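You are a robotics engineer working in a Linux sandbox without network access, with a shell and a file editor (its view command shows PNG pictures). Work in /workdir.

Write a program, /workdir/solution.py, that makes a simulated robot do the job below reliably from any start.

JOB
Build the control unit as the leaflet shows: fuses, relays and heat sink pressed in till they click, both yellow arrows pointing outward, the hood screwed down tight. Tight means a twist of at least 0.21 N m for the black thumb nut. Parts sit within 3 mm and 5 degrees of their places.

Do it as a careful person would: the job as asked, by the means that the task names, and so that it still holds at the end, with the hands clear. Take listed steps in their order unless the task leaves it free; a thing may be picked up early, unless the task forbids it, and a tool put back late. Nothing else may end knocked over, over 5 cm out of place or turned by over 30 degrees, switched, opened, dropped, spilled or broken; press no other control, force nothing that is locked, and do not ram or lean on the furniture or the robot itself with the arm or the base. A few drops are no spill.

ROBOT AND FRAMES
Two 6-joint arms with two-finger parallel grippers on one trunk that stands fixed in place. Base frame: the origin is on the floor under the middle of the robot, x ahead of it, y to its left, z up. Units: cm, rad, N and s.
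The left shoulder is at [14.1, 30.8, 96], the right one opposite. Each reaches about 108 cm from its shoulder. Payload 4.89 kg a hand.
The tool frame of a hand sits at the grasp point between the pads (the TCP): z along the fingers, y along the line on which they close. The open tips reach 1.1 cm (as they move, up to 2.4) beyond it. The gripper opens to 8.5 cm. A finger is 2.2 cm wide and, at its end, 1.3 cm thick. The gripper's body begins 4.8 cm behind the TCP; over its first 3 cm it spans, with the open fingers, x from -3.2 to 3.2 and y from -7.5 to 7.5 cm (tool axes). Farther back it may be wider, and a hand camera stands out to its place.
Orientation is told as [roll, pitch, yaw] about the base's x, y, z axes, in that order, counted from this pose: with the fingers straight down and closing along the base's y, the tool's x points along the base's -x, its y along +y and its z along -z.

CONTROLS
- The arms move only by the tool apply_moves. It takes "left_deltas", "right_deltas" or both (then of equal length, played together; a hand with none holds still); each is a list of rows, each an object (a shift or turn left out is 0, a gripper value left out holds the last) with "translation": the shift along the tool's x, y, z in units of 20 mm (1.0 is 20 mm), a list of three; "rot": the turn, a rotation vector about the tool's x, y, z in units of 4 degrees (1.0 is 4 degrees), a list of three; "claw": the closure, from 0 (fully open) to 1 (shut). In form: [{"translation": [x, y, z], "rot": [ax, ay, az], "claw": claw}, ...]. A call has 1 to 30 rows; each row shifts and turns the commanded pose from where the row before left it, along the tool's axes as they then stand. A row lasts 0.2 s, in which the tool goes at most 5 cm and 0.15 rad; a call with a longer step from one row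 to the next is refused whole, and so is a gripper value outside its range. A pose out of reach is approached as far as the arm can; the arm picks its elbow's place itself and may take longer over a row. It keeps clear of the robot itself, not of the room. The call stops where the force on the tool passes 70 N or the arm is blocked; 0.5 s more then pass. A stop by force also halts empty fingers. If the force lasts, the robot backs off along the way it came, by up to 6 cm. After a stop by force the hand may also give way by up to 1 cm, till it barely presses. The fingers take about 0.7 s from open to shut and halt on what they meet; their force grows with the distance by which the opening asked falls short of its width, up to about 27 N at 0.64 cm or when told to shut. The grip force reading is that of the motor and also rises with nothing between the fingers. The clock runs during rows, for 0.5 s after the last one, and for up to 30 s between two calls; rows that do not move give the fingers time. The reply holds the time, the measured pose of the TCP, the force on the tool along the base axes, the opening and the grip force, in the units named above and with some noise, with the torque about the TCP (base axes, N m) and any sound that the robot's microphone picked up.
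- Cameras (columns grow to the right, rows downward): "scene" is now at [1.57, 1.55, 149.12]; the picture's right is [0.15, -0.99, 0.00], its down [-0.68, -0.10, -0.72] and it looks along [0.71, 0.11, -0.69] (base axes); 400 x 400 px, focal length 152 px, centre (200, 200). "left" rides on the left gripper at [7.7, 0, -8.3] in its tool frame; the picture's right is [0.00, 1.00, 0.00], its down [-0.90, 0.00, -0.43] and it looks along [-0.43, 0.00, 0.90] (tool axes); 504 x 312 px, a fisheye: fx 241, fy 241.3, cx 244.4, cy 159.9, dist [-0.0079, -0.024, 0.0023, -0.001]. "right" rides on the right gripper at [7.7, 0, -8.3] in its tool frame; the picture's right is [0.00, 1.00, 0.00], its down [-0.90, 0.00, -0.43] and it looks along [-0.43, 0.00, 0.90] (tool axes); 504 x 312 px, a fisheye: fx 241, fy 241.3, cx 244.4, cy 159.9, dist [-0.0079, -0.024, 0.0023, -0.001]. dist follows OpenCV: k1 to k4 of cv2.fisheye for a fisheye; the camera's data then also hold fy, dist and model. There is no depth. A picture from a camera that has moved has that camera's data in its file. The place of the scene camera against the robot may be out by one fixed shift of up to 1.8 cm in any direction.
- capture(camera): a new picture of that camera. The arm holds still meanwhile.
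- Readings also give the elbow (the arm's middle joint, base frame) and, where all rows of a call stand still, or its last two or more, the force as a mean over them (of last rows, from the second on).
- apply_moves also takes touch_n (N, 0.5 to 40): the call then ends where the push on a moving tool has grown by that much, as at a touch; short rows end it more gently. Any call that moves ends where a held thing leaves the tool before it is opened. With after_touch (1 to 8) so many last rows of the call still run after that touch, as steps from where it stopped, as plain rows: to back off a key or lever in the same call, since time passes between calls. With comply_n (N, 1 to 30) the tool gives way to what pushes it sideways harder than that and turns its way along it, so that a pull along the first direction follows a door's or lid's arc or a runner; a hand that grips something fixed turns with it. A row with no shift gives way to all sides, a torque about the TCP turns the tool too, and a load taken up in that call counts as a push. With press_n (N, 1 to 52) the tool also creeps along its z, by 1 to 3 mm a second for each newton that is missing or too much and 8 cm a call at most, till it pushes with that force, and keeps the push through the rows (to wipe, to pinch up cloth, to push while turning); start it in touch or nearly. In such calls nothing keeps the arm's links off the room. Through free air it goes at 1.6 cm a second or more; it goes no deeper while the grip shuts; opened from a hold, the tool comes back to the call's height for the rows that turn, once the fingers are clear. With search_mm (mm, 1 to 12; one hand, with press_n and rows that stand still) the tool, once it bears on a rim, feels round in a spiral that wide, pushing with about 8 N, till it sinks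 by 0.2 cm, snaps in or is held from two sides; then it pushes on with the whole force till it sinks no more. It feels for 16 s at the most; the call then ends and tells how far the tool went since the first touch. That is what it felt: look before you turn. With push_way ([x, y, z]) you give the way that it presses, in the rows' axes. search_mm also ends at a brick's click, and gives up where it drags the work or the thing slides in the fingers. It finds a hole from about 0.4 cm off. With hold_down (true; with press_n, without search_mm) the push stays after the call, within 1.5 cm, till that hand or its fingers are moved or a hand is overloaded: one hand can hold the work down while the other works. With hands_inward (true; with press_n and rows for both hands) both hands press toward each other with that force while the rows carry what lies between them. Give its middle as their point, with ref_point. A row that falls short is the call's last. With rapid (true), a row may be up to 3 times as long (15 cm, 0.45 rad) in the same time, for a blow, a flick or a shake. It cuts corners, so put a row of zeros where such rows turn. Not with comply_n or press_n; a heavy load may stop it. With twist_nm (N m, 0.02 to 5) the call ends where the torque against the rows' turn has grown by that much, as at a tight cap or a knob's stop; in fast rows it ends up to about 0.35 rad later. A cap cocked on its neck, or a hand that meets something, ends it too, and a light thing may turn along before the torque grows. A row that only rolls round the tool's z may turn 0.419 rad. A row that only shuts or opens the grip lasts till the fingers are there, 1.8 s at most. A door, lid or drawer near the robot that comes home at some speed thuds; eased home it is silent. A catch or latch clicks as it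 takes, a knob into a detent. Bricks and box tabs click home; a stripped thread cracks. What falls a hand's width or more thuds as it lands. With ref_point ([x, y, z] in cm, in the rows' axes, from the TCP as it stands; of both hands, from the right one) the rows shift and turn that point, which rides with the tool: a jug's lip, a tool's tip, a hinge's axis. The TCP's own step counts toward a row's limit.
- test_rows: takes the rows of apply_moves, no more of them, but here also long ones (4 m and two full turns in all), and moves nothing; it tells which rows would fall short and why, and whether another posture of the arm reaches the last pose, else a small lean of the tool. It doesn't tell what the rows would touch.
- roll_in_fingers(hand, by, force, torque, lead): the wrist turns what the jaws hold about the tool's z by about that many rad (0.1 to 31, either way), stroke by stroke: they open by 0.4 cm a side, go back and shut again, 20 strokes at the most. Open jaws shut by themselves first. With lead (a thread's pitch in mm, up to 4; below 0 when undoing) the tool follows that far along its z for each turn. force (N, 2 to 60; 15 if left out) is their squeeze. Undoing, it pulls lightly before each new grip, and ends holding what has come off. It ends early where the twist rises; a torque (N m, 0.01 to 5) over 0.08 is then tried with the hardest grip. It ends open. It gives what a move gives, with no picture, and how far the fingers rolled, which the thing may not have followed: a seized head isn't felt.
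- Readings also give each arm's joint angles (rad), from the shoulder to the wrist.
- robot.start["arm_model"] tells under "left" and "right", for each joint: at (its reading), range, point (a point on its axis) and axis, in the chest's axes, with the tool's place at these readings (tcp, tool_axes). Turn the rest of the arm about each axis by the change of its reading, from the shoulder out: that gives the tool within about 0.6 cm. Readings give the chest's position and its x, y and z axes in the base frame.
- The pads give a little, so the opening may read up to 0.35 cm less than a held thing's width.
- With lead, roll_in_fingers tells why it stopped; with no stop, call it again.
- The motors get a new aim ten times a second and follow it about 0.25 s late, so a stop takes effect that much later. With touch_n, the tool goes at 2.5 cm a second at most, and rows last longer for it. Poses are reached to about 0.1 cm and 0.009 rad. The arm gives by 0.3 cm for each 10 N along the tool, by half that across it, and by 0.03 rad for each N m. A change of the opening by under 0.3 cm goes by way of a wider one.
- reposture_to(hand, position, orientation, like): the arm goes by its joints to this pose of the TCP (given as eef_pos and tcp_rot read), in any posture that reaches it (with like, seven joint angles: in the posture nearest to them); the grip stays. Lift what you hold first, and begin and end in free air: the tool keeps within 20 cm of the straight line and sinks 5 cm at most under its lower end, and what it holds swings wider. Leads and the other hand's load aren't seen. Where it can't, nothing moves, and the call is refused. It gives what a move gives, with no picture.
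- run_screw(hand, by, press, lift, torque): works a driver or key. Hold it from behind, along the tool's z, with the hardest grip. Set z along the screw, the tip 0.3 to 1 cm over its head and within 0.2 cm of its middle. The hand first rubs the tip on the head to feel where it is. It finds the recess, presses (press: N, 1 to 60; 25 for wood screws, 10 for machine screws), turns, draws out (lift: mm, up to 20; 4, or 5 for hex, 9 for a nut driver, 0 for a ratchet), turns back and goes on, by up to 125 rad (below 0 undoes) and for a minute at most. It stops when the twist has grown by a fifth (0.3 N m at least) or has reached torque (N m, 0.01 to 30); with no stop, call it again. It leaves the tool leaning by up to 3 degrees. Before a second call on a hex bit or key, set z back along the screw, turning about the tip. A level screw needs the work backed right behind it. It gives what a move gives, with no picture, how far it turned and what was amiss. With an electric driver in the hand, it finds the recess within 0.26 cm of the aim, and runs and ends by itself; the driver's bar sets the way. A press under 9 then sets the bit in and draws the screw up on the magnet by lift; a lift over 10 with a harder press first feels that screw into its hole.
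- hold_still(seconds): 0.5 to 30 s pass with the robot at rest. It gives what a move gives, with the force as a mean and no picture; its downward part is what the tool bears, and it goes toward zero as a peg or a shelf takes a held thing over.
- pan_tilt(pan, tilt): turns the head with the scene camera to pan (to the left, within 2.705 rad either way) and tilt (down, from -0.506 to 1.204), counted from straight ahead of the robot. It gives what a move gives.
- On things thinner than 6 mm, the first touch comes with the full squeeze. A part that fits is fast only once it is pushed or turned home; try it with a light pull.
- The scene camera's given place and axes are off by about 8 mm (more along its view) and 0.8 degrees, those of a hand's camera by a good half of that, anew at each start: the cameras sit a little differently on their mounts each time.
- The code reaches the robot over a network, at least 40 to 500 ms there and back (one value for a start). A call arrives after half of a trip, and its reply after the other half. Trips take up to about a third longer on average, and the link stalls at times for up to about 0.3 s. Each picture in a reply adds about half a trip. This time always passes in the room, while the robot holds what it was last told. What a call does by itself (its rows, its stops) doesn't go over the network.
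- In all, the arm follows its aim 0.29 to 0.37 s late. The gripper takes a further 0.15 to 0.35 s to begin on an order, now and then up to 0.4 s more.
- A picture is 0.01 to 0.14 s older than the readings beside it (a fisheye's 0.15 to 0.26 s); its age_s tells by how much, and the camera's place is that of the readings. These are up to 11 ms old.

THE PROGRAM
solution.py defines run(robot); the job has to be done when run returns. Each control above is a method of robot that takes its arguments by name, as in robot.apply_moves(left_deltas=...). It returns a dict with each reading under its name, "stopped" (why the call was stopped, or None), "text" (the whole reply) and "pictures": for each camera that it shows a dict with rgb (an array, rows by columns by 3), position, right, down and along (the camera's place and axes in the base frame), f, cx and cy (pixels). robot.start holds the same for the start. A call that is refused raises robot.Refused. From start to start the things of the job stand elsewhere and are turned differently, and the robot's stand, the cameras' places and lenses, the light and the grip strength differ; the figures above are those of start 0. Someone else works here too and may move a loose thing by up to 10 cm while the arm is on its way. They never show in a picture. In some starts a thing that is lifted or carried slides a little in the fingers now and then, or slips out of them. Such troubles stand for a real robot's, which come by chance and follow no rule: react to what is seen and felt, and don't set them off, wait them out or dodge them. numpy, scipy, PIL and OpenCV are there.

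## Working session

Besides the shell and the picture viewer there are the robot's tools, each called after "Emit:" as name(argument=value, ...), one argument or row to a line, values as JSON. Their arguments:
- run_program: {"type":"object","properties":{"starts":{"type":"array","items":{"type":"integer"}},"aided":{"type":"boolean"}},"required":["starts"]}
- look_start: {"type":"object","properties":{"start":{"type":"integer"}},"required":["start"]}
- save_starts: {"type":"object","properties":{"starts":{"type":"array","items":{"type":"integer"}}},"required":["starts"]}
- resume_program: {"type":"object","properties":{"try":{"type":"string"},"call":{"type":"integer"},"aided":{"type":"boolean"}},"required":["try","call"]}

Start 0 reads:
clock: 0.0
left_eef_pos: [51.89, 58.84, 101.59]
left_tcp_rot: [0.0, 0.0, 0.0]
left_wrist_force: [0.1, -0.4, -0.2]
left_wrist_torque: [-0.02, -0.02, -0.02]
left_gripper_width: 8.53
left_finger_force: 0.0
left_joint angles: [-0.63, -0.002, 0.0, 1.902, 1.901, 1.571, -0.63]
left_elbow: [6.27, 41.36, 138.45]
right_eef_pos: [56.07, 1.01, 98.61]
right_tcp_rot: [0.0, -0.002, 0.0]
right_wrist_force: [0.3, 0.4, -0.3]
right_wrist_torque: [0.02, 0.02, -0.01]
right_gripper_width: 8.51
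right_finger_force: 0.1
right_joint angles: [0.504, 0.419, 0.0, 1.464, 1.883, 1.571, 0.504]
right_elbow: [20.95, -33.16, 134.67]
chest position: [0.0, -0.01, 96.01]
chest axes: [[1.0, 0.0, 0.0], [0.0, 1.0, 0.0], [0.0, 0.0, 1.0]]
head pan, tilt: [0.152, 0.763]
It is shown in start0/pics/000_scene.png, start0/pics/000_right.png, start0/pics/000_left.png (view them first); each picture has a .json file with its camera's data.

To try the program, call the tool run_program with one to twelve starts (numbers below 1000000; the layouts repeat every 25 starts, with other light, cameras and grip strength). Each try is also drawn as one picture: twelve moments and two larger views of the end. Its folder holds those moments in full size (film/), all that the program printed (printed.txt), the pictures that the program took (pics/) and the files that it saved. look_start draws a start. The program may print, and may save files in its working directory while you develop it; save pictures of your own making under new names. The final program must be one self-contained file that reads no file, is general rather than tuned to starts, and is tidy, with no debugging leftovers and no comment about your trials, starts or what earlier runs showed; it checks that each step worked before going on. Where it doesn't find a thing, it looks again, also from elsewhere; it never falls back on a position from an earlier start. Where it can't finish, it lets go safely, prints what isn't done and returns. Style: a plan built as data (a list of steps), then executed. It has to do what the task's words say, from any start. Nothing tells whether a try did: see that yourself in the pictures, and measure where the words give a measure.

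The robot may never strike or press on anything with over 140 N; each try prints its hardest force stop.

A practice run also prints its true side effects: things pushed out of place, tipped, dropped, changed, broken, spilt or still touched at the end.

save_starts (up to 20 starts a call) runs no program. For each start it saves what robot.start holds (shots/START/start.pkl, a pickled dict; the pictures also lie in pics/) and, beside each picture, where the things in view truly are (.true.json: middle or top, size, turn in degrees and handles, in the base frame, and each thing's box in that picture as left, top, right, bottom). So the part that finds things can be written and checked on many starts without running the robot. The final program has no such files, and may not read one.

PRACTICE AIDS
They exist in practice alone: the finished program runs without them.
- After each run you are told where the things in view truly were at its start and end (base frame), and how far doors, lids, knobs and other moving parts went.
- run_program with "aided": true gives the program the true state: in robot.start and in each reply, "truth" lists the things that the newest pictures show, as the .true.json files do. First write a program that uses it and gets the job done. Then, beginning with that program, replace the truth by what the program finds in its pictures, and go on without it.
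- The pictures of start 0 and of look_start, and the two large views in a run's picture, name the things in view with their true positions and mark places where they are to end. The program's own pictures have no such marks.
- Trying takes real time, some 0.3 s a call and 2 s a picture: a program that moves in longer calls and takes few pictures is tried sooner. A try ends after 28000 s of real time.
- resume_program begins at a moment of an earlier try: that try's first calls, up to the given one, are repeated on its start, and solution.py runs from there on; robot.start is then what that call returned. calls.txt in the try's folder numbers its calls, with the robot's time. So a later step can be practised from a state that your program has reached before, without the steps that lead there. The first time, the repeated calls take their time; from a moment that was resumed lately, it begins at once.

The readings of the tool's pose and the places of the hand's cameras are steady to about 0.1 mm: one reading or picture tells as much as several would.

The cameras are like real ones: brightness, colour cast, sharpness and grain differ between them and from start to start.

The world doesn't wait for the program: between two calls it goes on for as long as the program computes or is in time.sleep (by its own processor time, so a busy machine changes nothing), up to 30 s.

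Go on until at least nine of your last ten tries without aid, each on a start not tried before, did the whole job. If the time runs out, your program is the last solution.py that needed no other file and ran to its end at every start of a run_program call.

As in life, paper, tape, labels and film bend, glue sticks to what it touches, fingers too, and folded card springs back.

```bash
cd /workdir; ls -laR . | head -50; cat start0/pics/*.json; nproc; free -g; python3 -c "import cv2, numpy, scipy; print(cv2.__version__, numpy.__version__, scipy.__version__)"
```

```text
.:
total 16
drwxr-xr-x  4 agent agent 4096 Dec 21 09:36 .
drwxr-xr-x 22 root  root  4096 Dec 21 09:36 ..
drwxr-xr-x  2 agent agent 4096 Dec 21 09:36 pics
drwxr-xr-x  3 agent agent 4096 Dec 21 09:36 start0

./pics:
total 8
drwxr-xr-x 2 agent agent 4096 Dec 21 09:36 .
drwxr-xr-x 4 agent agent 4096 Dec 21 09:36 ..

./start0:
total 12
drwxr-xr-x 3 agent agent 4096 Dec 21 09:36 .
drwxr-xr-x 4 agent agent 4096 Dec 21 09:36 ..
drwxr-xr-x 2 agent agent 4096 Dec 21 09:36 pics

./start0/pics:
total 632
drwxr-xr-x 2 agent agent   4096 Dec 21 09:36 .
drwxr-xr-x 3 agent agent   4096 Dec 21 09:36 ..
-rw-r--r-- 1 agent agent    267 Jan  1  1970 000_left.json
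-rw-r--r-- 1 agent agent 196163 Jan  1  1970 000_left.png
-rw-r--r-- 1 agent agent    265 Jan  1  1970 000_right.json
-rw-r--r-- 1 agent agent 219797 Jan  1  1970 000_right.png
-rw-r--r-- 1 agent agent    192 Jan  1  1970 000_scene.json
-rw-r--r-- 1 agent agent 206357 Jan  1  1970 000_scene.png
{"position": [44.14, 58.88, 109.85], "right": [0.0003, 1.0, -0.0007], "down": [0.9018, 0.0, 0.4322], "along": [0.4322, -0.0007, -0.9018], "f": 241.0, "cx": 244.4, "cy": 159.9, "fy": 241.3, "dist": [-0.0079, -0.024, 0.0023, -0.001], "model": "fisheye", "age_s": 0.213}{"position": [48.38, 0.95, 106.96], "right": [-0.0, 1.0, -0.0005], "down": [0.9015, 0.0001, 0.433], "along": [0.433, -0.0005, -0.9015], "f": 241.0, "cx": 244.4, "cy": 159.9, "fy": 241.3, "dist": [-0.0079, -0.024, 0.0023, -0.001], "model": "fisheye", "age_s": 0.245}{"position": [1.57, 1.55, 149.12], "right": [0.1508, -0.9886, 0.0], "down": [-0.6831, -0.1042, -0.7228], "along": [0.7146, 0.109, -0.691], "f": 151.5, "cx": 200.0, "cy": 200.0, "age_s": 0.037}2
               total        used        free      shared  buff/cache   available
Mem:               3           0           3           0           0           3
Swap:              0           0           0
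4.12.0 2.3.5 1.16.1
```

View /workdir/start0/pics/000_scene.png

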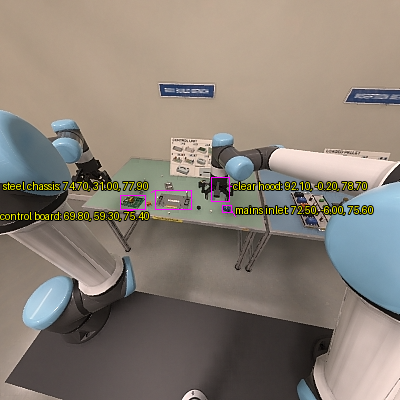

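View /workdir/start0/pics/000_right.png

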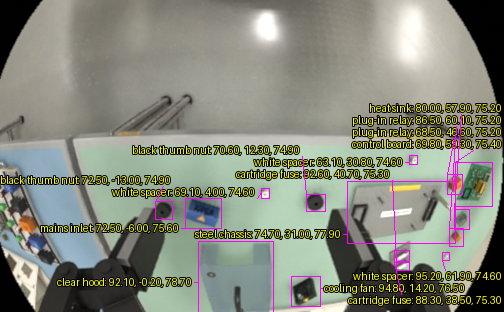

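View /workdir/start0/pics/000_left.png

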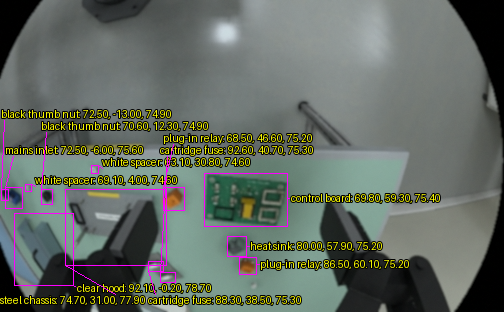

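Emit:
save_starts(
  starts=[0,1,2,3,4,5,6,7,8,9,10,11,12],
)

```text
shots/0: start.pkl, pics/000_scene.true.json, pics/000_right.true.json, pics/000_left.true.json
shots/1: start.pkl, pics/000_scene.true.json, pics/000_right.true.json, pics/000_left.true.json
shots/2: start.pkl, pics/000_scene.true.json, pics/000_right.true.json, pics/000_left.true.json
shots/3: start.pkl, pics/000_scene.true.json, pics/000_right.true.json, pics/000_left.true.json
shots/4: start.pkl, pics/000_scene.true.json, pics/000_right.true.json, pics/000_left.true.json
shots/5: start.pkl, pics/000_scene.true.json, pics/000_right.true.json, pics/000_left.true.json
shots/6: start.pkl, pics/000_scene.true.json, pics/000_right.true.json, pics/000_left.true.json
shots/7: start.pkl, pics/000_scene.true.json, pics/000_right.true.json, pics/000_left.true.json
shots/8: start.pkl, pics/000_scene.true.json, pics/000_right.true.json, pics/000_left.true.json
shots/9: start.pkl, pics/000_scene.true.json, pics/000_right.true.json, pics/000_left.true.json
shots/10: start.pkl, pics/000_scene.true.json, pics/000_right.true.json, pics/000_left.true.json
shots/11: start.pkl, pics/000_scene.true.json, pics/000_right.true.json, pics/000_left.true.json
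shots/12: start.pkl, pics/000_scene.true.json, pics/000_right.true.json, pics/000_left.true.json
```

Emit:
look_start(
  start=1,
)

```text
clock: 0.0
left_eef_pos: [50.67, 36.12, 103.16]
left_tcp_rot: [0.0, 0.0, 0.0]
left_wrist_force: [0.3, 0.1, 0.4]
left_wrist_torque: [0.0, -0.01, 0.0]
left_gripper_width: 8.53
left_finger_force: 0.1
left_joint angles: [-0.171, -0.11, 0.0, 1.962, 1.852, 1.571, -0.171]
left_elbow: [1.56, 40.47, 138.14]
right_eef_pos: [61.48, -10.38, 101.55]
right_tcp_rot: [0.0, 0.0, 0.0]
right_wrist_force: [0.3, 0.4, -0.1]
right_wrist_torque: [-0.01, 0.0, -0.01]
right_gripper_width: 8.54
right_finger_force: 0.0
right_joint angles: [0.307, 0.351, 0.0, 1.484, 1.833, 1.571, 0.307]
right_elbow: [19.64, -37.07, 135.65]
chest position: [-0.01, -0.01, 95.98]
chest axes: [[1.0, 0.0, 0.0], [0.0, 1.0, 0.0], [0.0, 0.0, 1.0]]
head pan, tilt: [0.267, 0.616]
pictures: runs/002_start1/pics/000_scene.png, runs/002_start1/pics/000_right.png, runs/002_start1/pics/000_left.png
```

```bash
cd /workdir; find . -type f | head -40; for f in shots/0/pics/*.true.json; do echo $f; cat $f; echo; done; python3 -c "
import pickle
d=pickle.load(open('shots/0/start.pkl','rb'))
for k,v in d.items():
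    if k=='pictures':
        for c,p in v.items():
            print(c,{a:(b if a!='rgb' else b.shape) for a,b in p.items()})
    else: print(k,repr(v))
"
```

```text
./shots/3/start.pkl
./shots/3/pics/000_scene.png
./shots/3/pics/000_left.json
./shots/3/pics/000_left.png
./shots/3/pics/000_scene.json
./shots/3/pics/000_scene.true.json
./shots/3/pics/000_right.true.json
./shots/3/pics/000_right.png
./shots/3/pics/000_left.true.json
./shots/3/pics/000_right.json
./shots/8/start.pkl
./shots/8/pics/000_scene.png
./shots/8/pics/000_left.json
./shots/8/pics/000_left.png
./shots/8/pics/000_scene.json
./shots/8/pics/000_scene.true.json
./shots/8/pics/000_right.true.json
./shots/8/pics/000_right.png
./shots/8/pics/000_left.true.json
./shots/8/pics/000_right.json
./shots/5/start.pkl
./shots/5/pics/000_scene.png
./shots/5/pics/000_left.json
./shots/5/pics/000_left.png
./shots/5/pics/000_scene.json
./shots/5/pics/000_scene.true.json
./shots/5/pics/000_right.true.json
./shots/5/pics/000_right.png
./shots/5/pics/000_left.true.json
./shots/5/pics/000_right.json
./shots/9/start.pkl
./shots/9/pics/000_scene.png
./shots/9/pics/000_left.json
./shots/9/pics/000_left.png
./shots/9/pics/000_scene.json
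./shots/9/pics/000_scene.true.json
./shots/9/pics/000_right.true.json
./shots/9/pics/000_right.png
./shots/9/pics/000_left.true.json
./shots/9/pics/000_right.json
shots/0/pics/000_left.true.json
{"time_s": 0.0, "things": [{"name": "control board", "centre": [69.8, 59.3, 75.4], "size": [14.0, 10.0, 2.8], "yaw": -97.0, "tilt": 0, "foot_top_z": [74.0, 76.8], "box": [204, 173, 287, 226]}, {"name": "white spacer", "centre": [95.2, 61.9, 74.6], "size": [1.2, 1.2, 1.2], "yaw": 132.0, "tilt": 0, "foot_top_z": [74.0, 75.2]}, {"name": "white spacer", "centre": [63.1, 30.8, 74.6], "size": [1.2, 1.2, 1.2], "yaw": -152.0, "tilt": 0, "foot_top_z": [74.0, 75.2], "box": [91, 165, 98, 173]}, {"name": "white spacer", "centre": [69.1, 4.0, 74.6], "size": [1.2, 1.2, 1.2], "yaw": -19.0, "tilt": 0, "foot_top_z": [74.0, 75.2], "box": [25, 184, 31, 191]}, {"name": "cooling fan", "centre": [94.8, 14.2, 76.5], "size": [1.5, 5.0, 5.0], "yaw": -135.0, "tilt": 0, "foot_top_z": [74.0, 79.0]}, {"name": "mains inlet", "centre": [72.5, -6.0, 75.6], "size": [2.0, 5.0, 3.2], "yaw": 159.0, "tilt": 0, "foot_top_z": [74.0, 77.2], "box": [5, 187, 22, 208]}, {"name": "clear hood", "centre": [92.1, -0.2, 78.7], "size": [22.6, 12.6, 9.4], "yaw": 3.0, "tilt": 0, "foot_top_z": [74.0, 83.4], "handles": [[92.1, -0.2, 82.6]], "box": [14, 213, 73, 285]}, {"name": "cartridge fuse", "centre": [88.3, 38.5, 75.3], "size": [3.8, 1.0, 1.0], "yaw": -62.0, "tilt": 9, "foot_top_z": [74.7, 75.9], "box": [148, 261, 163, 271]}, {"name": "cartridge fuse", "centre": [92.6, 40.7, 75.3], "size": [3.8, 1.0, 1.0], "yaw": -62.0, "tilt": 9, "foot_top_z": [74.7, 75.9], "box": [160, 272, 175, 282]}, {"name": "plug-in relay", "centre": [68.5, 46.6, 75.2], "size": [2.8, 2.1, 2.5], "yaw": -58.0, "tilt": 0, "foot_top_z": [74.0, 76.5], "box": [163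, 187, 184, 210]}, {"name": "plug-in relay", "centre": [86.5, 60.1, 75.2], "size": [2.8, 2.1, 2.5], "yaw": -119.0, "tilt": 0, "foot_top_z": [74.0, 76.5], "box": [239, 257, 256, 274]}, {"name": "heat sink", "centre": [80.0, 57.9, 75.2], "size": [3.0, 2.2, 2.5], "yaw": 130.0, "tilt": 0, "foot_top_z": [74.0, 76.5], "box": [227, 236, 246, 256]}, {"name": "black thumb nut", "centre": [70.6, 12.3, 74.9], "size": [2.8, 2.8, 1.9], "yaw": 65.0, "tilt": 0, "foot_top_z": [74.0, 75.9], "box": [41, 189, 52, 204]}, {"name": "black thumb nut", "centre": [72.5, -13.0, 74.9], "size": [2.8, 2.8, 1.9], "yaw": -89.0, "tilt": 0, "foot_top_z": [74.0, 75.9], "box": [1, 189, 8, 200]}, {"name": "steel chassis", "centre": [74.7, 31.0, 77.9], "size": [22.6, 12.6, 7.8], "yaw": -90.0, "tilt": 0, "foot_top_z": [74.0, 81.8], "box": [65, 189, 166, 265]}]}
shots/0/pics/000_right.true.json
{"time_s": 0.0, "things": [{"name": "control board", "centre": [69.8, 59.3, 75.4], "size": [14.0, 10.0, 2.8], "yaw": -97.0, "tilt": 0, "foot_top_z": [74.0, 76.8], "box": [455, 162, 492, 206]}, {"name": "white spacer", "centre": [95.2, 61.9, 74.6], "size": [1.2, 1.2, 1.2], "yaw": 132.0, "tilt": 0, "foot_top_z": [74.0, 75.2], "box": [442, 252, 449, 260]}, {"name": "white spacer", "centre": [63.1, 30.8, 74.6], "size": [1.2, 1.2, 1.2], "yaw": -152.0, "tilt": 0, "foot_top_z": [74.0, 75.2], "box": [409, 155, 417, 164]}, {"name": "white spacer", "centre": [69.1, 4.0, 74.6], "size": [1.2, 1.2, 1.2], "yaw": -19.0, "tilt": 0, "foot_top_z": [74.0, 75.2], "box": [261, 188, 269, 198]}, {"name": "cooling fan", "centre": [94.8, 14.2, 76.5], "size": [1.5, 5.0, 5.0], "yaw": -135.0, "tilt": 0, "foot_top_z": [74.0, 79.0], "box": [291, 276, 320, 306]}, {"name": "mains inlet", "centre": [72.5, -6.0, 75.6], "size": [2.0, 5.0, 3.2], "yaw": 159.0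, "tilt": 0, "foot_top_z": [74.0, 77.2], "box": [185, 198, 221, 228]}, {"name": "clear hood", "centre": [92.1, -0.2, 78.7], "size": [22.6, 12.6, 9.4], "yaw": 3.0, "tilt": 0, "foot_top_z": [74.0, 83.4], "handles": [[92.1, -0.2, 82.6]], "box": [198, 241, 273, 322]}, {"name": "cartridge fuse", "centre": [88.3, 38.5, 75.3], "size": [3.8, 1.0, 1.0], "yaw": -62.0, "tilt": 9, "foot_top_z": [74.7, 75.9], "box": [394, 250, 409, 262]}, {"name": "cartridge fuse", "centre": [92.6, 40.7, 75.3], "size": [3.8, 1.0, 1.0], "yaw": -62.0, "tilt": 9, "foot_top_z": [74.7, 75.9], "box": [396, 261, 409, 270]}, {"name": "plug-in relay", "centre": [68.5, 46.6, 75.2], "size": [2.8, 2.1, 2.5], "yaw": -58.0, "tilt": 0, "foot_top_z": [74.0, 76.5], "box": [447, 174, 462, 194]}, {"name": "plug-in relay", "centre": [86.5, 60.1, 75.2], "size": [2.8, 2.1, 2.5], "yaw": -119.0, "tilt": 0, "foot_top_z": [74.0, 76.5], "box": [449, 228, 463, 246]}, {"name": "heat sink", "centre": [80.0, 57.9, 75.2], "size": [3.0, 2.2, 2.5], "yaw": 130.0, "tilt": 0, "foot_top_z": [74.0, 76.5], "box": [454, 209, 469, 229]}, {"name": "black thumb nut", "centre": [70.6, 12.3, 74.9], "size": [2.8, 2.8, 1.9], "yaw": 65.0, "tilt": 0, "foot_top_z": [74.0, 75.9], "box": [306, 194, 325, 211]}, {"name": "black thumb nut", "centre": [72.5, -13.0, 74.9], "size": [2.8, 2.8, 1.9], "yaw": -89.0, "tilt": 0, "foot_top_z": [74.0, 75.9], "box": [155, 201, 172, 219]}, {"name": "steel chassis", "centre": [74.7, 31.0, 77.9], "size": [22.6, 12.6, 7.8], "yaw": -90.0, "tilt": 0, "foot_top_z": [74.0, 81.8], "box": [347, 181, 455, 243]}]}
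shots/0/pics/000_scene.true.json
{"time_s": 0.0, "things": [{"name": "control board", "centre": [69.8, 59.3, 75.4], "size": [14.0, 10.0, 2.8], "yaw": -97.0, "tilt": 0, "foot_top_z": [74.0, 76.8], "box": [120, 195, 145, 209]}, {"name": "white spacer", "centre": [95.2, 61.9, 74.6], "size": [1.2, 1.2, 1.2], "yaw": 132.0, "tilt": 0, "foot_top_z": [74.0, 75.2]}, {"name": "white spacer", "centre": [63.1, 30.8, 74.6], "size": [1.2, 1.2, 1.2], "yaw": -152.0, "tilt": 0, "foot_top_z": [74.0, 75.2]}, {"name": "white spacer", "centre": [69.1, 4.0, 74.6], "size": [1.2, 1.2, 1.2], "yaw": -19.0, "tilt": 0, "foot_top_z": [74.0, 75.2]}, {"name": "cooling fan", "centre": [94.8, 14.2, 76.5], "size": [1.5, 5.0, 5.0], "yaw": -135.0, "tilt": 0, "foot_top_z": [74.0, 79.0]}, {"name": "mains inlet", "centre": [72.5, -6.0, 75.6], "size": [2.0, 5.0, 3.2], "yaw": 159.0, "tilt": 0, "foot_top_z": [74.0, 77.2], "box": [222, 205, 231, 212]}, {"name": "clear hood", "centre": [92.1, -0.2, 78.7], "size": [22.6, 12.6, 9.4], "yaw": 3.0, "tilt": 0, "foot_top_z": [74.0, 83.4], "handles": [[92.1, -0.2, 82.6]], "box": [211, 177, 229, 201]}, {"name": "cartridge fuse", "centre": [88.3, 38.5, 75.3], "size": [3.8, 1.0, 1.0], "yaw": -62.0, "tilt": 9, "foot_top_z": [74.7, 75.9]}, {"name": "cartridge fuse", "centre": [92.6, 40.7, 75.3], "size": [3.8, 1.0, 1.0], "yaw": -62.0, "tilt": 9, "foot_top_z": [74.7, 75.9]}, {"name": "plug-in relay", "centre": [68.5, 46.6, 75.2], "size": [2.8, 2.1, 2.5], "yaw": -58.0, "tilt": 0, "foot_top_z": [74.0, 76.5]}, {"name": "plug-in relay", "centre": [86.5, 60.1, 75.2], "size": [2.8, 2.1, 2.5], "yaw": -119.0, "tilt": 0, "foot_top_z": [74.0, 76.5]}, {"name": "heat sink", "centre": [80.0, 57.9, 75.2], "size": [3.0, 2.2, 2.5], "yaw": 130.0, "tilt": 0, "foot_top_z": [74.0, 76.5]}, {"name":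 "black thumb nut", "centre": [70.6, 12.3, 74.9], "size": [2.8, 2.8, 1.9], "yaw": 65.0, "tilt": 0, "foot_top_z": [74.0, 75.9]}, {"name": "black thumb nut", "centre": [72.5, -13.0, 74.9], "size": [2.8, 2.8, 1.9], "yaw": -89.0, "tilt": 0, "foot_top_z": [74.0, 75.9]}, {"name": "steel chassis", "centre": [74.7, 31.0, 77.9], "size": [22.6, 12.6, 7.8], "yaw": -90.0, "tilt": 0, "foot_top_z": [74.0, 81.8], "box": [155, 190, 191, 209]}]}
stopped None
text 'clock: 0.0\nleft_eef_pos: [51.89, 58.84, 101.59]\nleft_tcp_rot: [0.0, 0.0, 0.0]\nleft_wrist_force: [0.1, -0.4, -0.2]\nleft_wrist_torque: [-0.02, -0.02, -0.02]\nleft_gripper_width: 8.53\nleft_finger_force: 0.0\nleft_joint angles: [-0.63, -0.002, 0.0, 1.902, 1.901, 1.571, -0.63]\nleft_elbow: [6.27, 41.36, 138.45]\nright_eef_pos: [56.07, 1.01, 98.61]\nright_tcp_rot: [0.0, -0.002, 0.0]\nright_wrist_force: [0.3, 0.4, -0.3]\nright_wrist_torque: [0.02, 0.02, -0.01]\nright_gripper_width: 8.51\nright_finger_force: 0.1\nright_joint angles: [0.504, 0.419, 0.0, 1.464, 1.883, 1.571, 0.504]\nright_elbow: [20.95, -33.16, 134.67]\nchest position: [0.0, -0.01, 96.01]\nchest axes: [[1.0, 0.0, 0.0], [0.0, 1.0, 0.0], [0.0, 0.0, 1.0]]\nhead pan, tilt: [0.152, 0.763]'
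clock 0.0
left_eef_pos [51.89, 58.84, 101.59]
left_tcp_rot [0.0, 0.0, 0.0]
left_wrist_force [0.1, -0.4, -0.2]
left_wrist_torque [-0.02, -0.02, -0.02]
left_gripper_width 8.53
left_finger_force 0.0
left_joint angles [-0.63, -0.002, 0.0, 1.902, 1.901, 1.571, -0.63]
left_elbow [6.27, 41.36, 138.45]
right_eef_pos [56.07, 1.01, 98.61]
right_tcp_rot [0.0, -0.002, 0.0]
right_wrist_force [0.3, 0.4, -0.3]
right_wrist_torque [0.02, 0.02, -0.01]
right_gripper_width 8.51
right_finger_force 0.1
right_joint angles [0.504, 0.419, 0.0, 1.464, 1.883, 1.571, 0.504]
right_elbow [20.95, -33.16, 134.67]
chest position [0.0, -0.01, 96.01]
chest axes [[1.0, 0.0, 0.0], [0.0, 1.0, 0.0], [0.0, 0.0, 1.0]]
head pan, tilt [0.152, 0.763]
scene {'position': array([  1.57,   1.55, 149.12]), 'right': array([ 0.1508, -0.9886,  0.    ]), 'down': array([-0.6831, -0.1042, -0.7228]), 'along': array([ 0.7146,  0.109 , -0.691 ]), 'f': 151.5, 'cx': 200.0, 'cy': 200.0, 'age_s': 0.037, 'rgb': (400, 400, 3)}
right {'position': array([ 48.38,   0.95, 106.96]), 'right': array([-0.e+00,  1.e+00, -5.e-04]), 'down': array([9.015e-01, 1.000e-04, 4.330e-01]), 'along': array([ 4.330e-01, -5.000e-04, -9.015e-01]), 'f': 241.0, 'cx': 244.4, 'cy': 159.9, 'fy': 241.3, 'dist': array([-0.0079, -0.024 ,  0.0023, -0.001 ]), 'model': 'fisheye', 'age_s': 0.245, 'rgb': (312, 504, 3)}
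left {'position': array([ 44.14,  58.88, 109.85]), 'right': array([ 3.e-04,  1.e+00, -7.e-04]), 'down': array([0.9018, 0.    , 0.4322]), 'along': array([ 4.322e-01, -7.000e-04, -9.018e-01]), 'f': 241.0, 'cx': 244.4, 'cy': 159.9, 'fy': 241.3, 'dist': array([-0.0079, -0.024 ,  0.0023, -0.001 ]), 'model': 'fisheye', 'age_s': 0.213, 'rgb': (312, 504, 3)}
arm_model {'left': {'at': [-0.62937, -0.00157, 0.0, 1.90276, 1.90119, 1.5708, -0.62937], 'range': [[-2.96706, 2.96706], [-1.65806, 1.95477], [0.0, 0.0], [0.03491, 2.86234], [-1.15192, 4.76475], [-2.96706, 2.96706], [-3.05433, 3.05433]], 'point': [[6.0, 42.0, 0.0], [14.12, 30.84, 0.0], [14.12, 30.84, 0.0], [6.36, 41.4, 42.5], [36.34, 63.22, 29.78], [43.81, 52.95, 29.78], [51.9, 58.84, 19.78]], 'axis': [[0.0, 0.0, -1.0], [-0.5886, 0.8084, 0.0], [0.0, 0.0, 0.0], [-0.5886, 0.8084, 0.0], [0.5886, -0.8084, 0.0], [0.8084, 0.5886, 0.0], [0.0, 0.0, 1.0]], 'slides': [False, False, False, False, False, False, False], 'tcp': [51.9, 58.84, 5.58], 'tool_axes': [[-1.0, 0.0, 0.0], [0.0, 1.0, 0.0], [0.0, 0.0, -1.0]]}, 'right': {'at': [0.50527, 0.41853, 0.0, 1.46433, 1.88391, 1.57097, 0.50492], 'range': [[-2.96706, 2.96706], [-1.65806, 1.95477], [0.0, 0.0], [0.03491, 2.86234], [-1.15192, 4.76475], [-2.96706, 2.96706], [-3.05433, 3.05433]], 'point': [[6.0, -42.0, 0.0], [-0.68, -29.92, 0.0], [-0.68, -29.92, 0.0], [20.78, -33.03, 38.83], [53.42, -14.97, 26.79], [47.28, -3.86, 26.79], [56.04, 0.98, 16.8]], 'axis': [[0.0, 0.0, 1.0], [-0.484, 0.8751, 0.0], [0.0, 0.0, 0.0], [-0.484, 0.8751, 0.0], [0.484, -0.8751, 0.0], [-0.8751, -0.484, -0.001], [0.001, 0.0002, -1.0]], 'slides': [False, False, False, False, False, False, False], 'tcp': [56.05, 0.99, 2.6], 'tool_axes': [[-1.0, -0.0003, -0.001], [-0.0003, 1.0, 0.0002], [0.001, 0.0002, -1.0]]}}
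```

View /workdir/runs/002_start1/pics/000_scene.png

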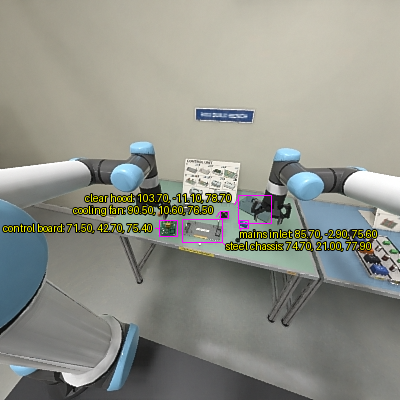

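```bash
cd /workdir; cat > tab.py <<'E'
import json,glob,sys,pickle,os
for s in sorted(int(x) for x in os.listdir('shots')):
    t=json.load(open(f'shots/{s}/pics/000_scene.true.json'))['things']
    d=pickle.load(open(f'shots/{s}/start.pkl','rb'))
    print('==',s,d['left_eef_pos'],d['right_eef_pos'],d['chest position'],d['head pan, tilt'],len(t))
    print('  '+'; '.join(f"{x['name'].split()[-1]} {x['centre'][0]},{x['centre'][1]},{x['centre'][2]} y{x['yaw']:.0f}" for x in t))
E
python3 tab.py
python3 -c "
from PIL import Image
a=Image.open('shots/1/pics/000_scene.png').crop((120,130,320,270)).resize((1200,840),Image.LANCZOS);a.save('/tmp/a.png')
a=Image.open('shots/1/pics/000_left.png').resize((1512,936),Image.LANCZOS);a.save('/tmp/b.png')
"
```

```text
== 0 [51.89, 58.84, 101.59] [56.07, 1.01, 98.61] [0.0, -0.01, 96.01] [0.152, 0.763] 15
  board 69.8,59.3,75.4 y-97; spacer 95.2,61.9,74.6 y132; spacer 63.1,30.8,74.6 y-152; spacer 69.1,4.0,74.6 y-19; fan 94.8,14.2,76.5 y-135; inlet 72.5,-6.0,75.6 y159; hood 92.1,-0.2,78.7 y3; fuse 88.3,38.5,75.3 y-62; fuse 92.6,40.7,75.3 y-62; relay 68.5,46.6,75.2 y-58; relay 86.5,60.1,75.2 y-119; sink 80.0,57.9,75.2 y130; nut 70.6,12.3,74.9 y65; nut 72.5,-13.0,74.9 y-89; chassis 74.7,31.0,77.9 y-90
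== 1 [50.67, 36.12, 103.16] [61.48, -10.38, 101.55] [-0.01, -0.01, 95.98] [0.267, 0.616] 16
  board 71.5,42.7,75.4 y-162; spacer 63.2,19.8,74.6 y-39; spacer 85.5,38.9,74.6 y48; spacer 68.9,-5.2,74.6 y-135; spacer 89.0,28.2,74.6 y-63; fan 90.5,10.6,76.5 y-164; inlet 85.7,-2.9,75.6 y-20; hood 103.7,-11.1,78.7 y60; fuse 92.5,38.0,75.3 y-81; fuse 97.2,38.7,75.3 y-81; relay 99.3,45.5,75.2 y-116; relay 80.9,52.9,75.2 y141; sink 91.8,47.2,75.2 y-4; nut 71.6,-0.6,74.9 y11; nut 76.7,-9.7,74.9 y-107; chassis 74.7,21.0,77.9 y-90
== 2 [63.6, 0.36, 99.21] [51.45, -60.74, 101.6] [-0.01, 0.01, 96.0] [-0.297, 0.791] 16
  board 48.5,-20.5,75.4 y169; spacer 54.6,-8.8,74.6 y32; spacer 92.7,-59.3,74.6 y-5; spacer 89.9,-44.0,74.6 y98; spacer 86.2,-18.6,74.6 y-112; fan 91.5,-29.9,76.5 y60; inlet 87.0,-53.1,75.6 y172; hood 105.5,-43.2,78.7 y-39; fuse 69.5,-16.9,75.3 y-38; fuse 72.4,-13.1,75.3 y-38; relay 73.4,-4.1,75.2 y100; sink 63.5,-22.5,75.2 y76; nut 91.0,-67.4,74.9 y118; nut 98.8,-75.9,74.9 y130; rest 70.9,-15.1,74.6 y-38; chassis 73.3,-38.4,77.9 y-45
== 3 [42.8, 48.47, 103.97] [56.07, 0.38, 102.34] [0.01, -0.02, 96.0] [0.297, 0.798] 14
  board 70.4,64.7,75.4 y-119; spacer 69.1,43.0,74.6 y54; spacer 63.3,46.5,74.6 y45; fan 64.8,-10.0,76.5 y-73; inlet 72.8,-4.7,75.6 y-112; hood 91.2,-6.8,78.7 y-96; fuse 81.4,47.3,75.3 y-106; fuse 86.0,46.0,75.3 y-106; relay 97.1,58.7,75.2 y47; relay 87.8,33.5,75.2 y-169; sink 81.8,56.4,75.2 y-179; nut 69.7,0.4,74.9 y-175; nut 87.5,9.1,74.9 y-162; chassis 74.7,26.0,77.9 y-90
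== 4 [42.09, 52.19, 105.67] [56.06, 0.21, 100.73] [-0.0, -0.01, 96.01] [0.216, 0.773] 14
  board 70.7,56.1,75.4 y57; spacer 64.7,39.4,74.6 y-47; spacer 63.7,6.2,74.6 y-142; fan 86.8,22.7,76.5 y155; inlet 68.1,-8.1,75.6 y-46; hood 89.7,-6.7,78.7 y-51; fuse 86.5,46.5,75.3 y-125; fuse 90.4,43.8,75.3 y-125; relay 87.0,54.1,75.2 y-103; relay 80.3,67.5,75.2 y-172; sink 77.0,73.1,75.2 y12; nut 65.5,-2.2,74.9 y-26; nut 69.4,6.2,74.9 y-78; chassis 74.7,31.0,77.9 y-90
== 5 [61.69, 48.62, 103.22] [64.28, -9.31, 99.57] [0.01, -0.0, 96.01] [0.19, 0.744] 16
  board 73.3,54.6,75.4 y-167; spacer 84.8,20.2,74.6 y87; spacer 89.4,30.4,74.6 y98; spacer 70.2,3.0,74.6 y164; spacer 83.6,47.4,74.6 y-149; fan 70.5,-22.1,76.5 y-46; inlet 90.2,-15.6,75.6 y91; hood 93.9,3.2,78.7 y86; fuse 87.8,41.4,75.3 y-92; fuse 92.6,41.2,75.3 y-92; relay 81.2,40.5,75.2 y-88; relay 66.8,43.3,75.2 y-99; sink 91.4,55.0,75.2 y-2; nut 67.2,-12.8,74.9 y35; nut 74.4,-0.1,74.9 y-78; chassis 74.7,21.0,77.9 y-90
== 6 [43.65, 41.72, 104.81] [56.0, -1.57, 107.28] [-0.01, 0.02, 96.01] [0.157, 0.778] 14
  board 70.1,45.0,75.4 y93; spacer 63.0,24.9,74.6 y130; spacer 63.2,12.1,74.6 y164; fan 86.0,12.5,76.5 y-124; inlet 71.5,-23.3,75.6 y47; hood 88.1,-19.8,78.7 y107; fuse 83.0,40.2,75.3 y-108; fuse 87.6,38.7,75.3 y-108; relay 79.4,52.3,75.2 y2; relay 85.5,20.4,75.2 y-142; sink 73.4,58.8,75.2 y-34; nut 97.0,12.3,74.9 y-90; nut 75.1,-5.6,74.9 y-147; chassis 74.7,21.0,77.9 y-90
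== 7 [60.31, 53.08, 106.83] [62.72, -3.83, 98.2] [-0.01, 0.01, 96.0] [0.166, 0.787] 15
  board 73.9,45.8,75.4 y48; spacer 60.5,37.8,74.6 y14; spacer 93.7,8.1,74.6 y49; spacer 61.7,17.5,74.6 y-36; fan 66.5,-9.9,76.5 y135; inlet 91.7,22.8,75.6 y-56; hood 90.2,-12.3,78.7 y170; fuse 88.7,33.3,75.3 y-109; fuse 93.3,31.7,75.3 y-109; relay 102.2,50.2,75.2 y142; relay 81.1,62.4,75.2 y-89; sink 91.3,52.4,75.2 y112; nut 67.0,-26.8,74.9 y-152; nut 66.3,0.8,74.9 y-127; chassis 74.7,21.0,77.9 y-90
== 8 [41.66, 49.47, 106.54] [47.26, 4.25, 101.36] [0.02, -0.0, 95.98] [0.25, 0.792] 12
  board 75.8,52.1,75.4 y86; spacer 64.4,21.8,74.6 y-102; fan 75.4,-13.2,76.5 y22; inlet 65.3,-10.3,75.6 y141; hood 94.3,-6.8,78.7 y93; fuse 86.9,48.0,75.3 y-97; fuse 91.6,47.4,75.3 y-97; relay 79.5,73.7,75.2 y118; relay 95.6,71.7,75.2 y-171; sink 70.8,63.7,75.2 y130; nut 93.0,25.8,74.9 y-139; nut 73.0,9.5,74.9 y-57
== 9 [58.72, 8.78, 99.19] [58.19, -44.17, 108.33] [0.0, -0.01, 95.99] [-0.394, 0.812] 16
  board 59.5,-14.8,75.4 y130; spacer 72.2,-16.9,74.6 y-103; spacer 72.9,-38.8,74.6 y43; spacer 84.7,-52.2,74.6 y21; fan 100.7,-51.7,76.5 y132; inlet 92.1,-42.3,75.6 y152; hood 110.4,-35.6,78.7 y-38; fuse 87.1,-11.9,75.3 y-41; fuse 90.2,-8.3,75.3 y-41; relay 73.7,-3.3,75.2 y90; relay 50.4,1.0,75.2 y-145; sink 70.7,-7.7,75.2 y-22; nut 81.9,-46.6,74.9 y-117; nut 107.7,-59.2,74.9 y68; chassis 80.4,-31.3,77.9 y-45; rest 88.6,-10.2,74.6 y-41
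== 10 [63.58, 9.9, 100.54] [57.44, -43.95, 103.2] [0.01, 0.0, 95.99] [-0.131, 0.73] 15
  board 56.0,-22.3,75.4 y66; spacer 78.1,-20.1,74.6 y-141; spacer 67.4,-49.0,74.6 y-135; spacer 80.0,-10.9,74.6 y115; fan 89.1,-64.7,76.5 y-16; inlet 94.7,-36.4,75.6 y15; hood 103.8,-52.6,78.7 y45; fuse 65.6,-12.6,75.3 y-46; fuse 69.1,-9.2,75.3 y-46; relay 86.9,-21.7,75.2 y-82; relay 60.4,-2.4,75.2 y133; sink 70.2,2.8,75.2 y76; nut 83.0,-56.4,74.9 y19; chassis 73.3,-38.4,77.9 y-45; rest 67.3,-10.9,74.6 y-46
== 11 [56.0, -2.59, 103.71] [52.52, -42.55, 100.71] [-0.01, 0.0, 96.02] [-0.264, 0.845] 15
  board 49.2,-21.4,75.4 y-42; spacer 54.9,-10.0,74.6 y77; spacer 76.5,-6.7,74.6 y178; fan 107.4,-63.7,76.5 y-90; inlet 93.3,-56.1,75.6 y89; hood 108.3,-41.5,78.7 y134; fuse 74.4,-20.4,75.3 y-44; fuse 77.7,-16.9,75.3 y-44; relay 62.8,-10.5,75.2 y-88; relay 89.1,-21.0,75.2 y-31; sink 61.3,-25.3,75.2 y37; nut 67.2,-46.5,74.9 y27; nut 91.5,-30.9,74.9 y168; chassis 73.3,-38.4,77.9 y-45; rest 76.0,-18.7,74.6 y-44
== 12 [51.37, 51.33, 101.35] [55.94, -3.85, 99.97] [-0.0, 0.01, 95.97] [0.298, 0.731] 15
  board 67.1,48.7,75.4 y-109; spacer 77.0,58.6,74.6 y-81; spacer 76.9,-4.0,74.6 y158; spacer 84.0,28.7,74.6 y123; fan 65.6,4.1,76.5 y-112; inlet 72.2,-12.8,75.6 y-179; hood 92.5,0.2,78.7 y78; fuse 87.0,41.8,75.3 y-93; fuse 91.8,41.5,75.3 y-93; relay 78.2,52.1,75.2 y-164; relay 103.9,40.6,75.2 y48; sink 93.8,50.8,75.2 y151; nut 78.3,1.3,74.9 y21; nut 63.2,26.3,74.9 y-172; chassis 74.7,21.0,77.9 y-90
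```

View /tmp/a.png

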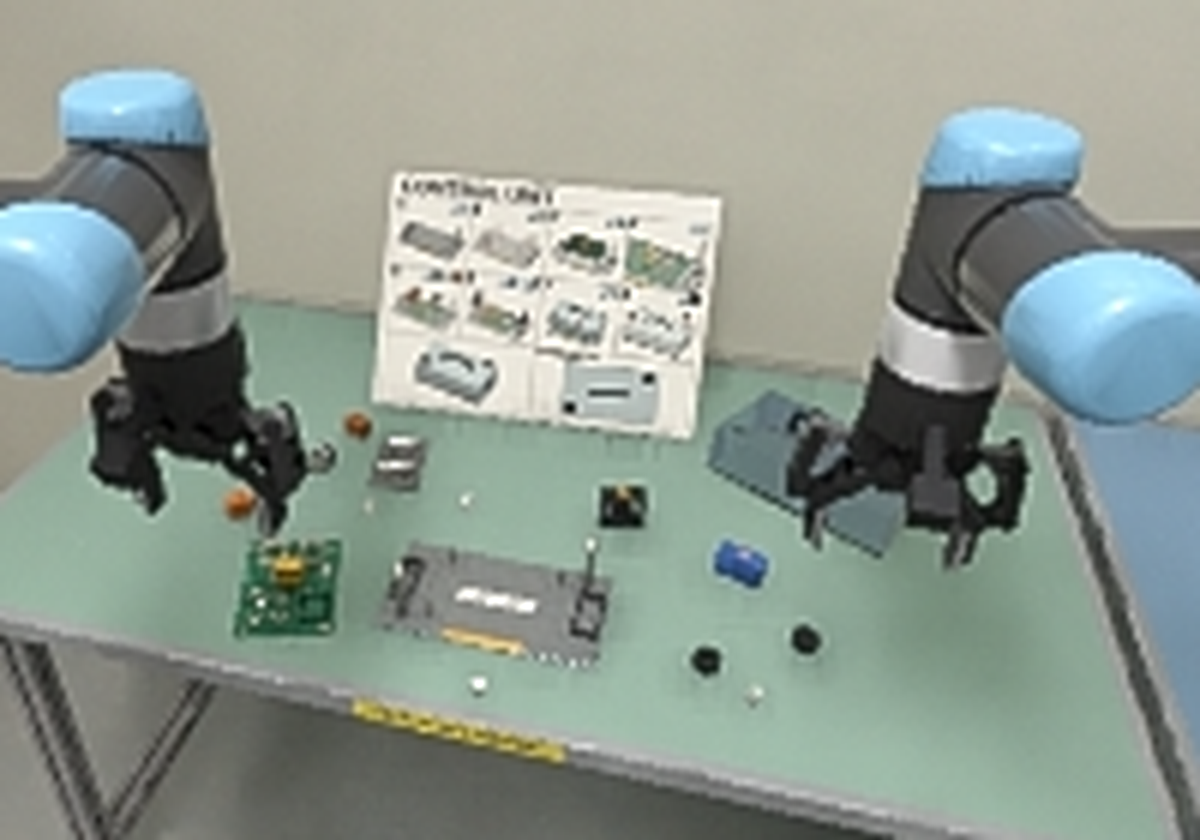

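View /tmp/b.png

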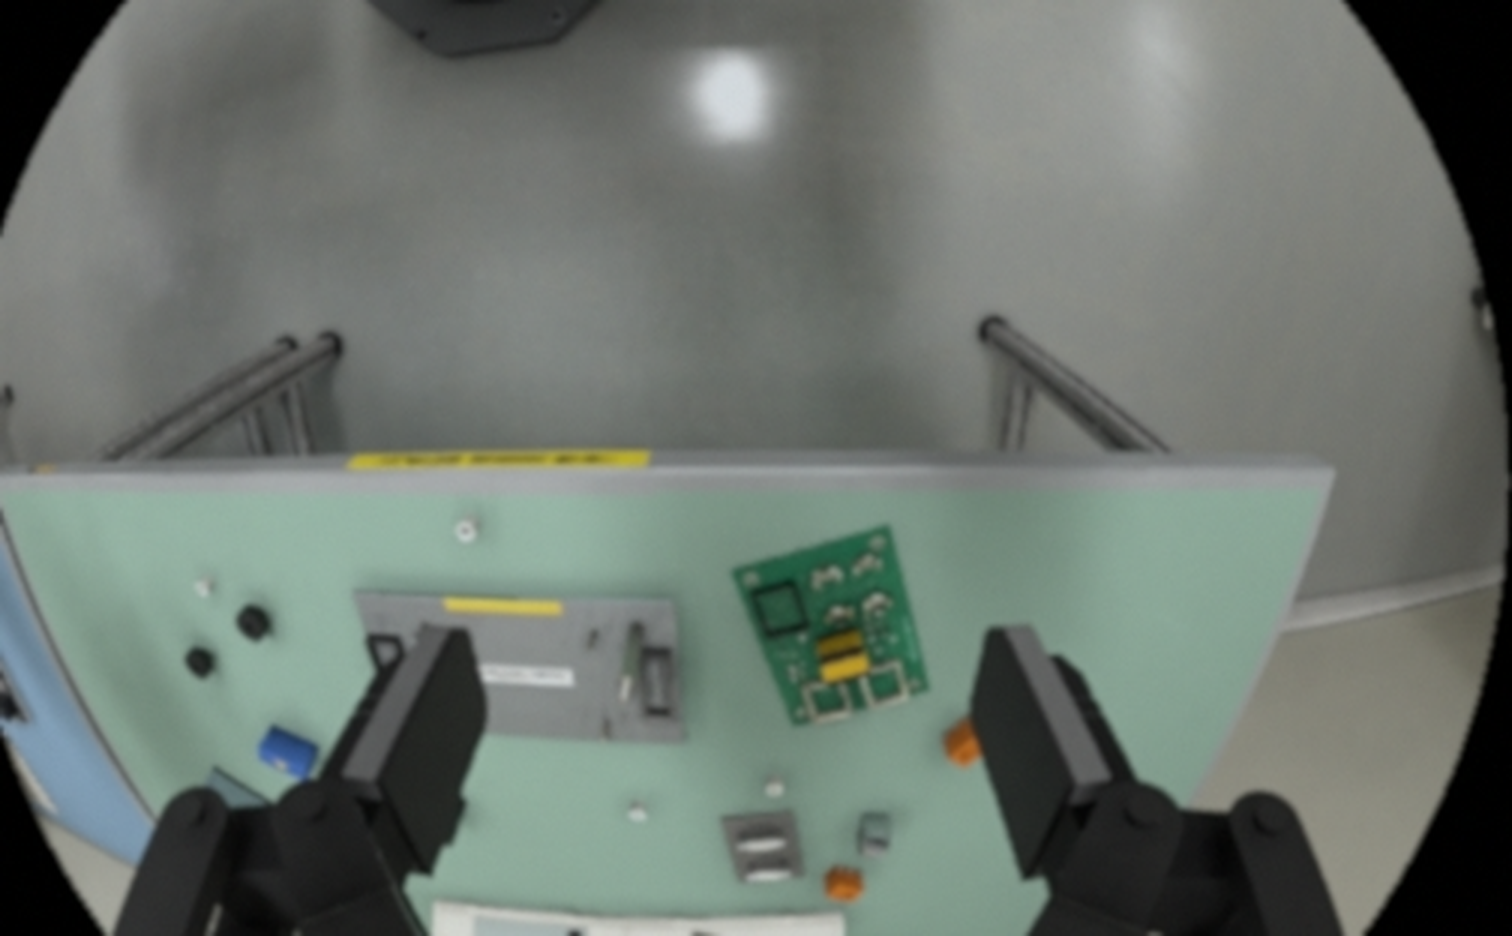

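Emit:
save_starts(
  starts=[13,14,15,16,17,18,19,20,21,22,23,24],
)

```text
shots/13: start.pkl, pics/000_scene.true.json, pics/000_right.true.json, pics/000_left.true.json
shots/14: start.pkl, pics/000_scene.true.json, pics/000_right.true.json, pics/000_left.true.json
shots/15: start.pkl, pics/000_scene.true.json, pics/000_right.true.json, pics/000_left.true.json
shots/16: start.pkl, pics/000_scene.true.json, pics/000_right.true.json, pics/000_left.true.json
shots/17: start.pkl, pics/000_scene.true.json, pics/000_right.true.json, pics/000_left.true.json
shots/18: start.pkl, pics/000_scene.true.json, pics/000_right.true.json, pics/000_left.true.json
shots/19: start.pkl, pics/000_scene.true.json, pics/000_right.true.json, pics/000_left.true.json
shots/20: start.pkl, pics/000_scene.true.json, pics/000_right.true.json, pics/000_left.true.json
shots/21: start.pkl, pics/000_scene.true.json, pics/000_right.true.json, pics/000_left.true.json
shots/22: start.pkl, pics/000_scene.true.json, pics/000_right.true.json, pics/000_left.true.json
shots/23: start.pkl, pics/000_scene.true.json, pics/000_right.true.json, pics/000_left.true.json
shots/24: start.pkl, pics/000_scene.true.json, pics/000_right.true.json, pics/000_left.true.json
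```

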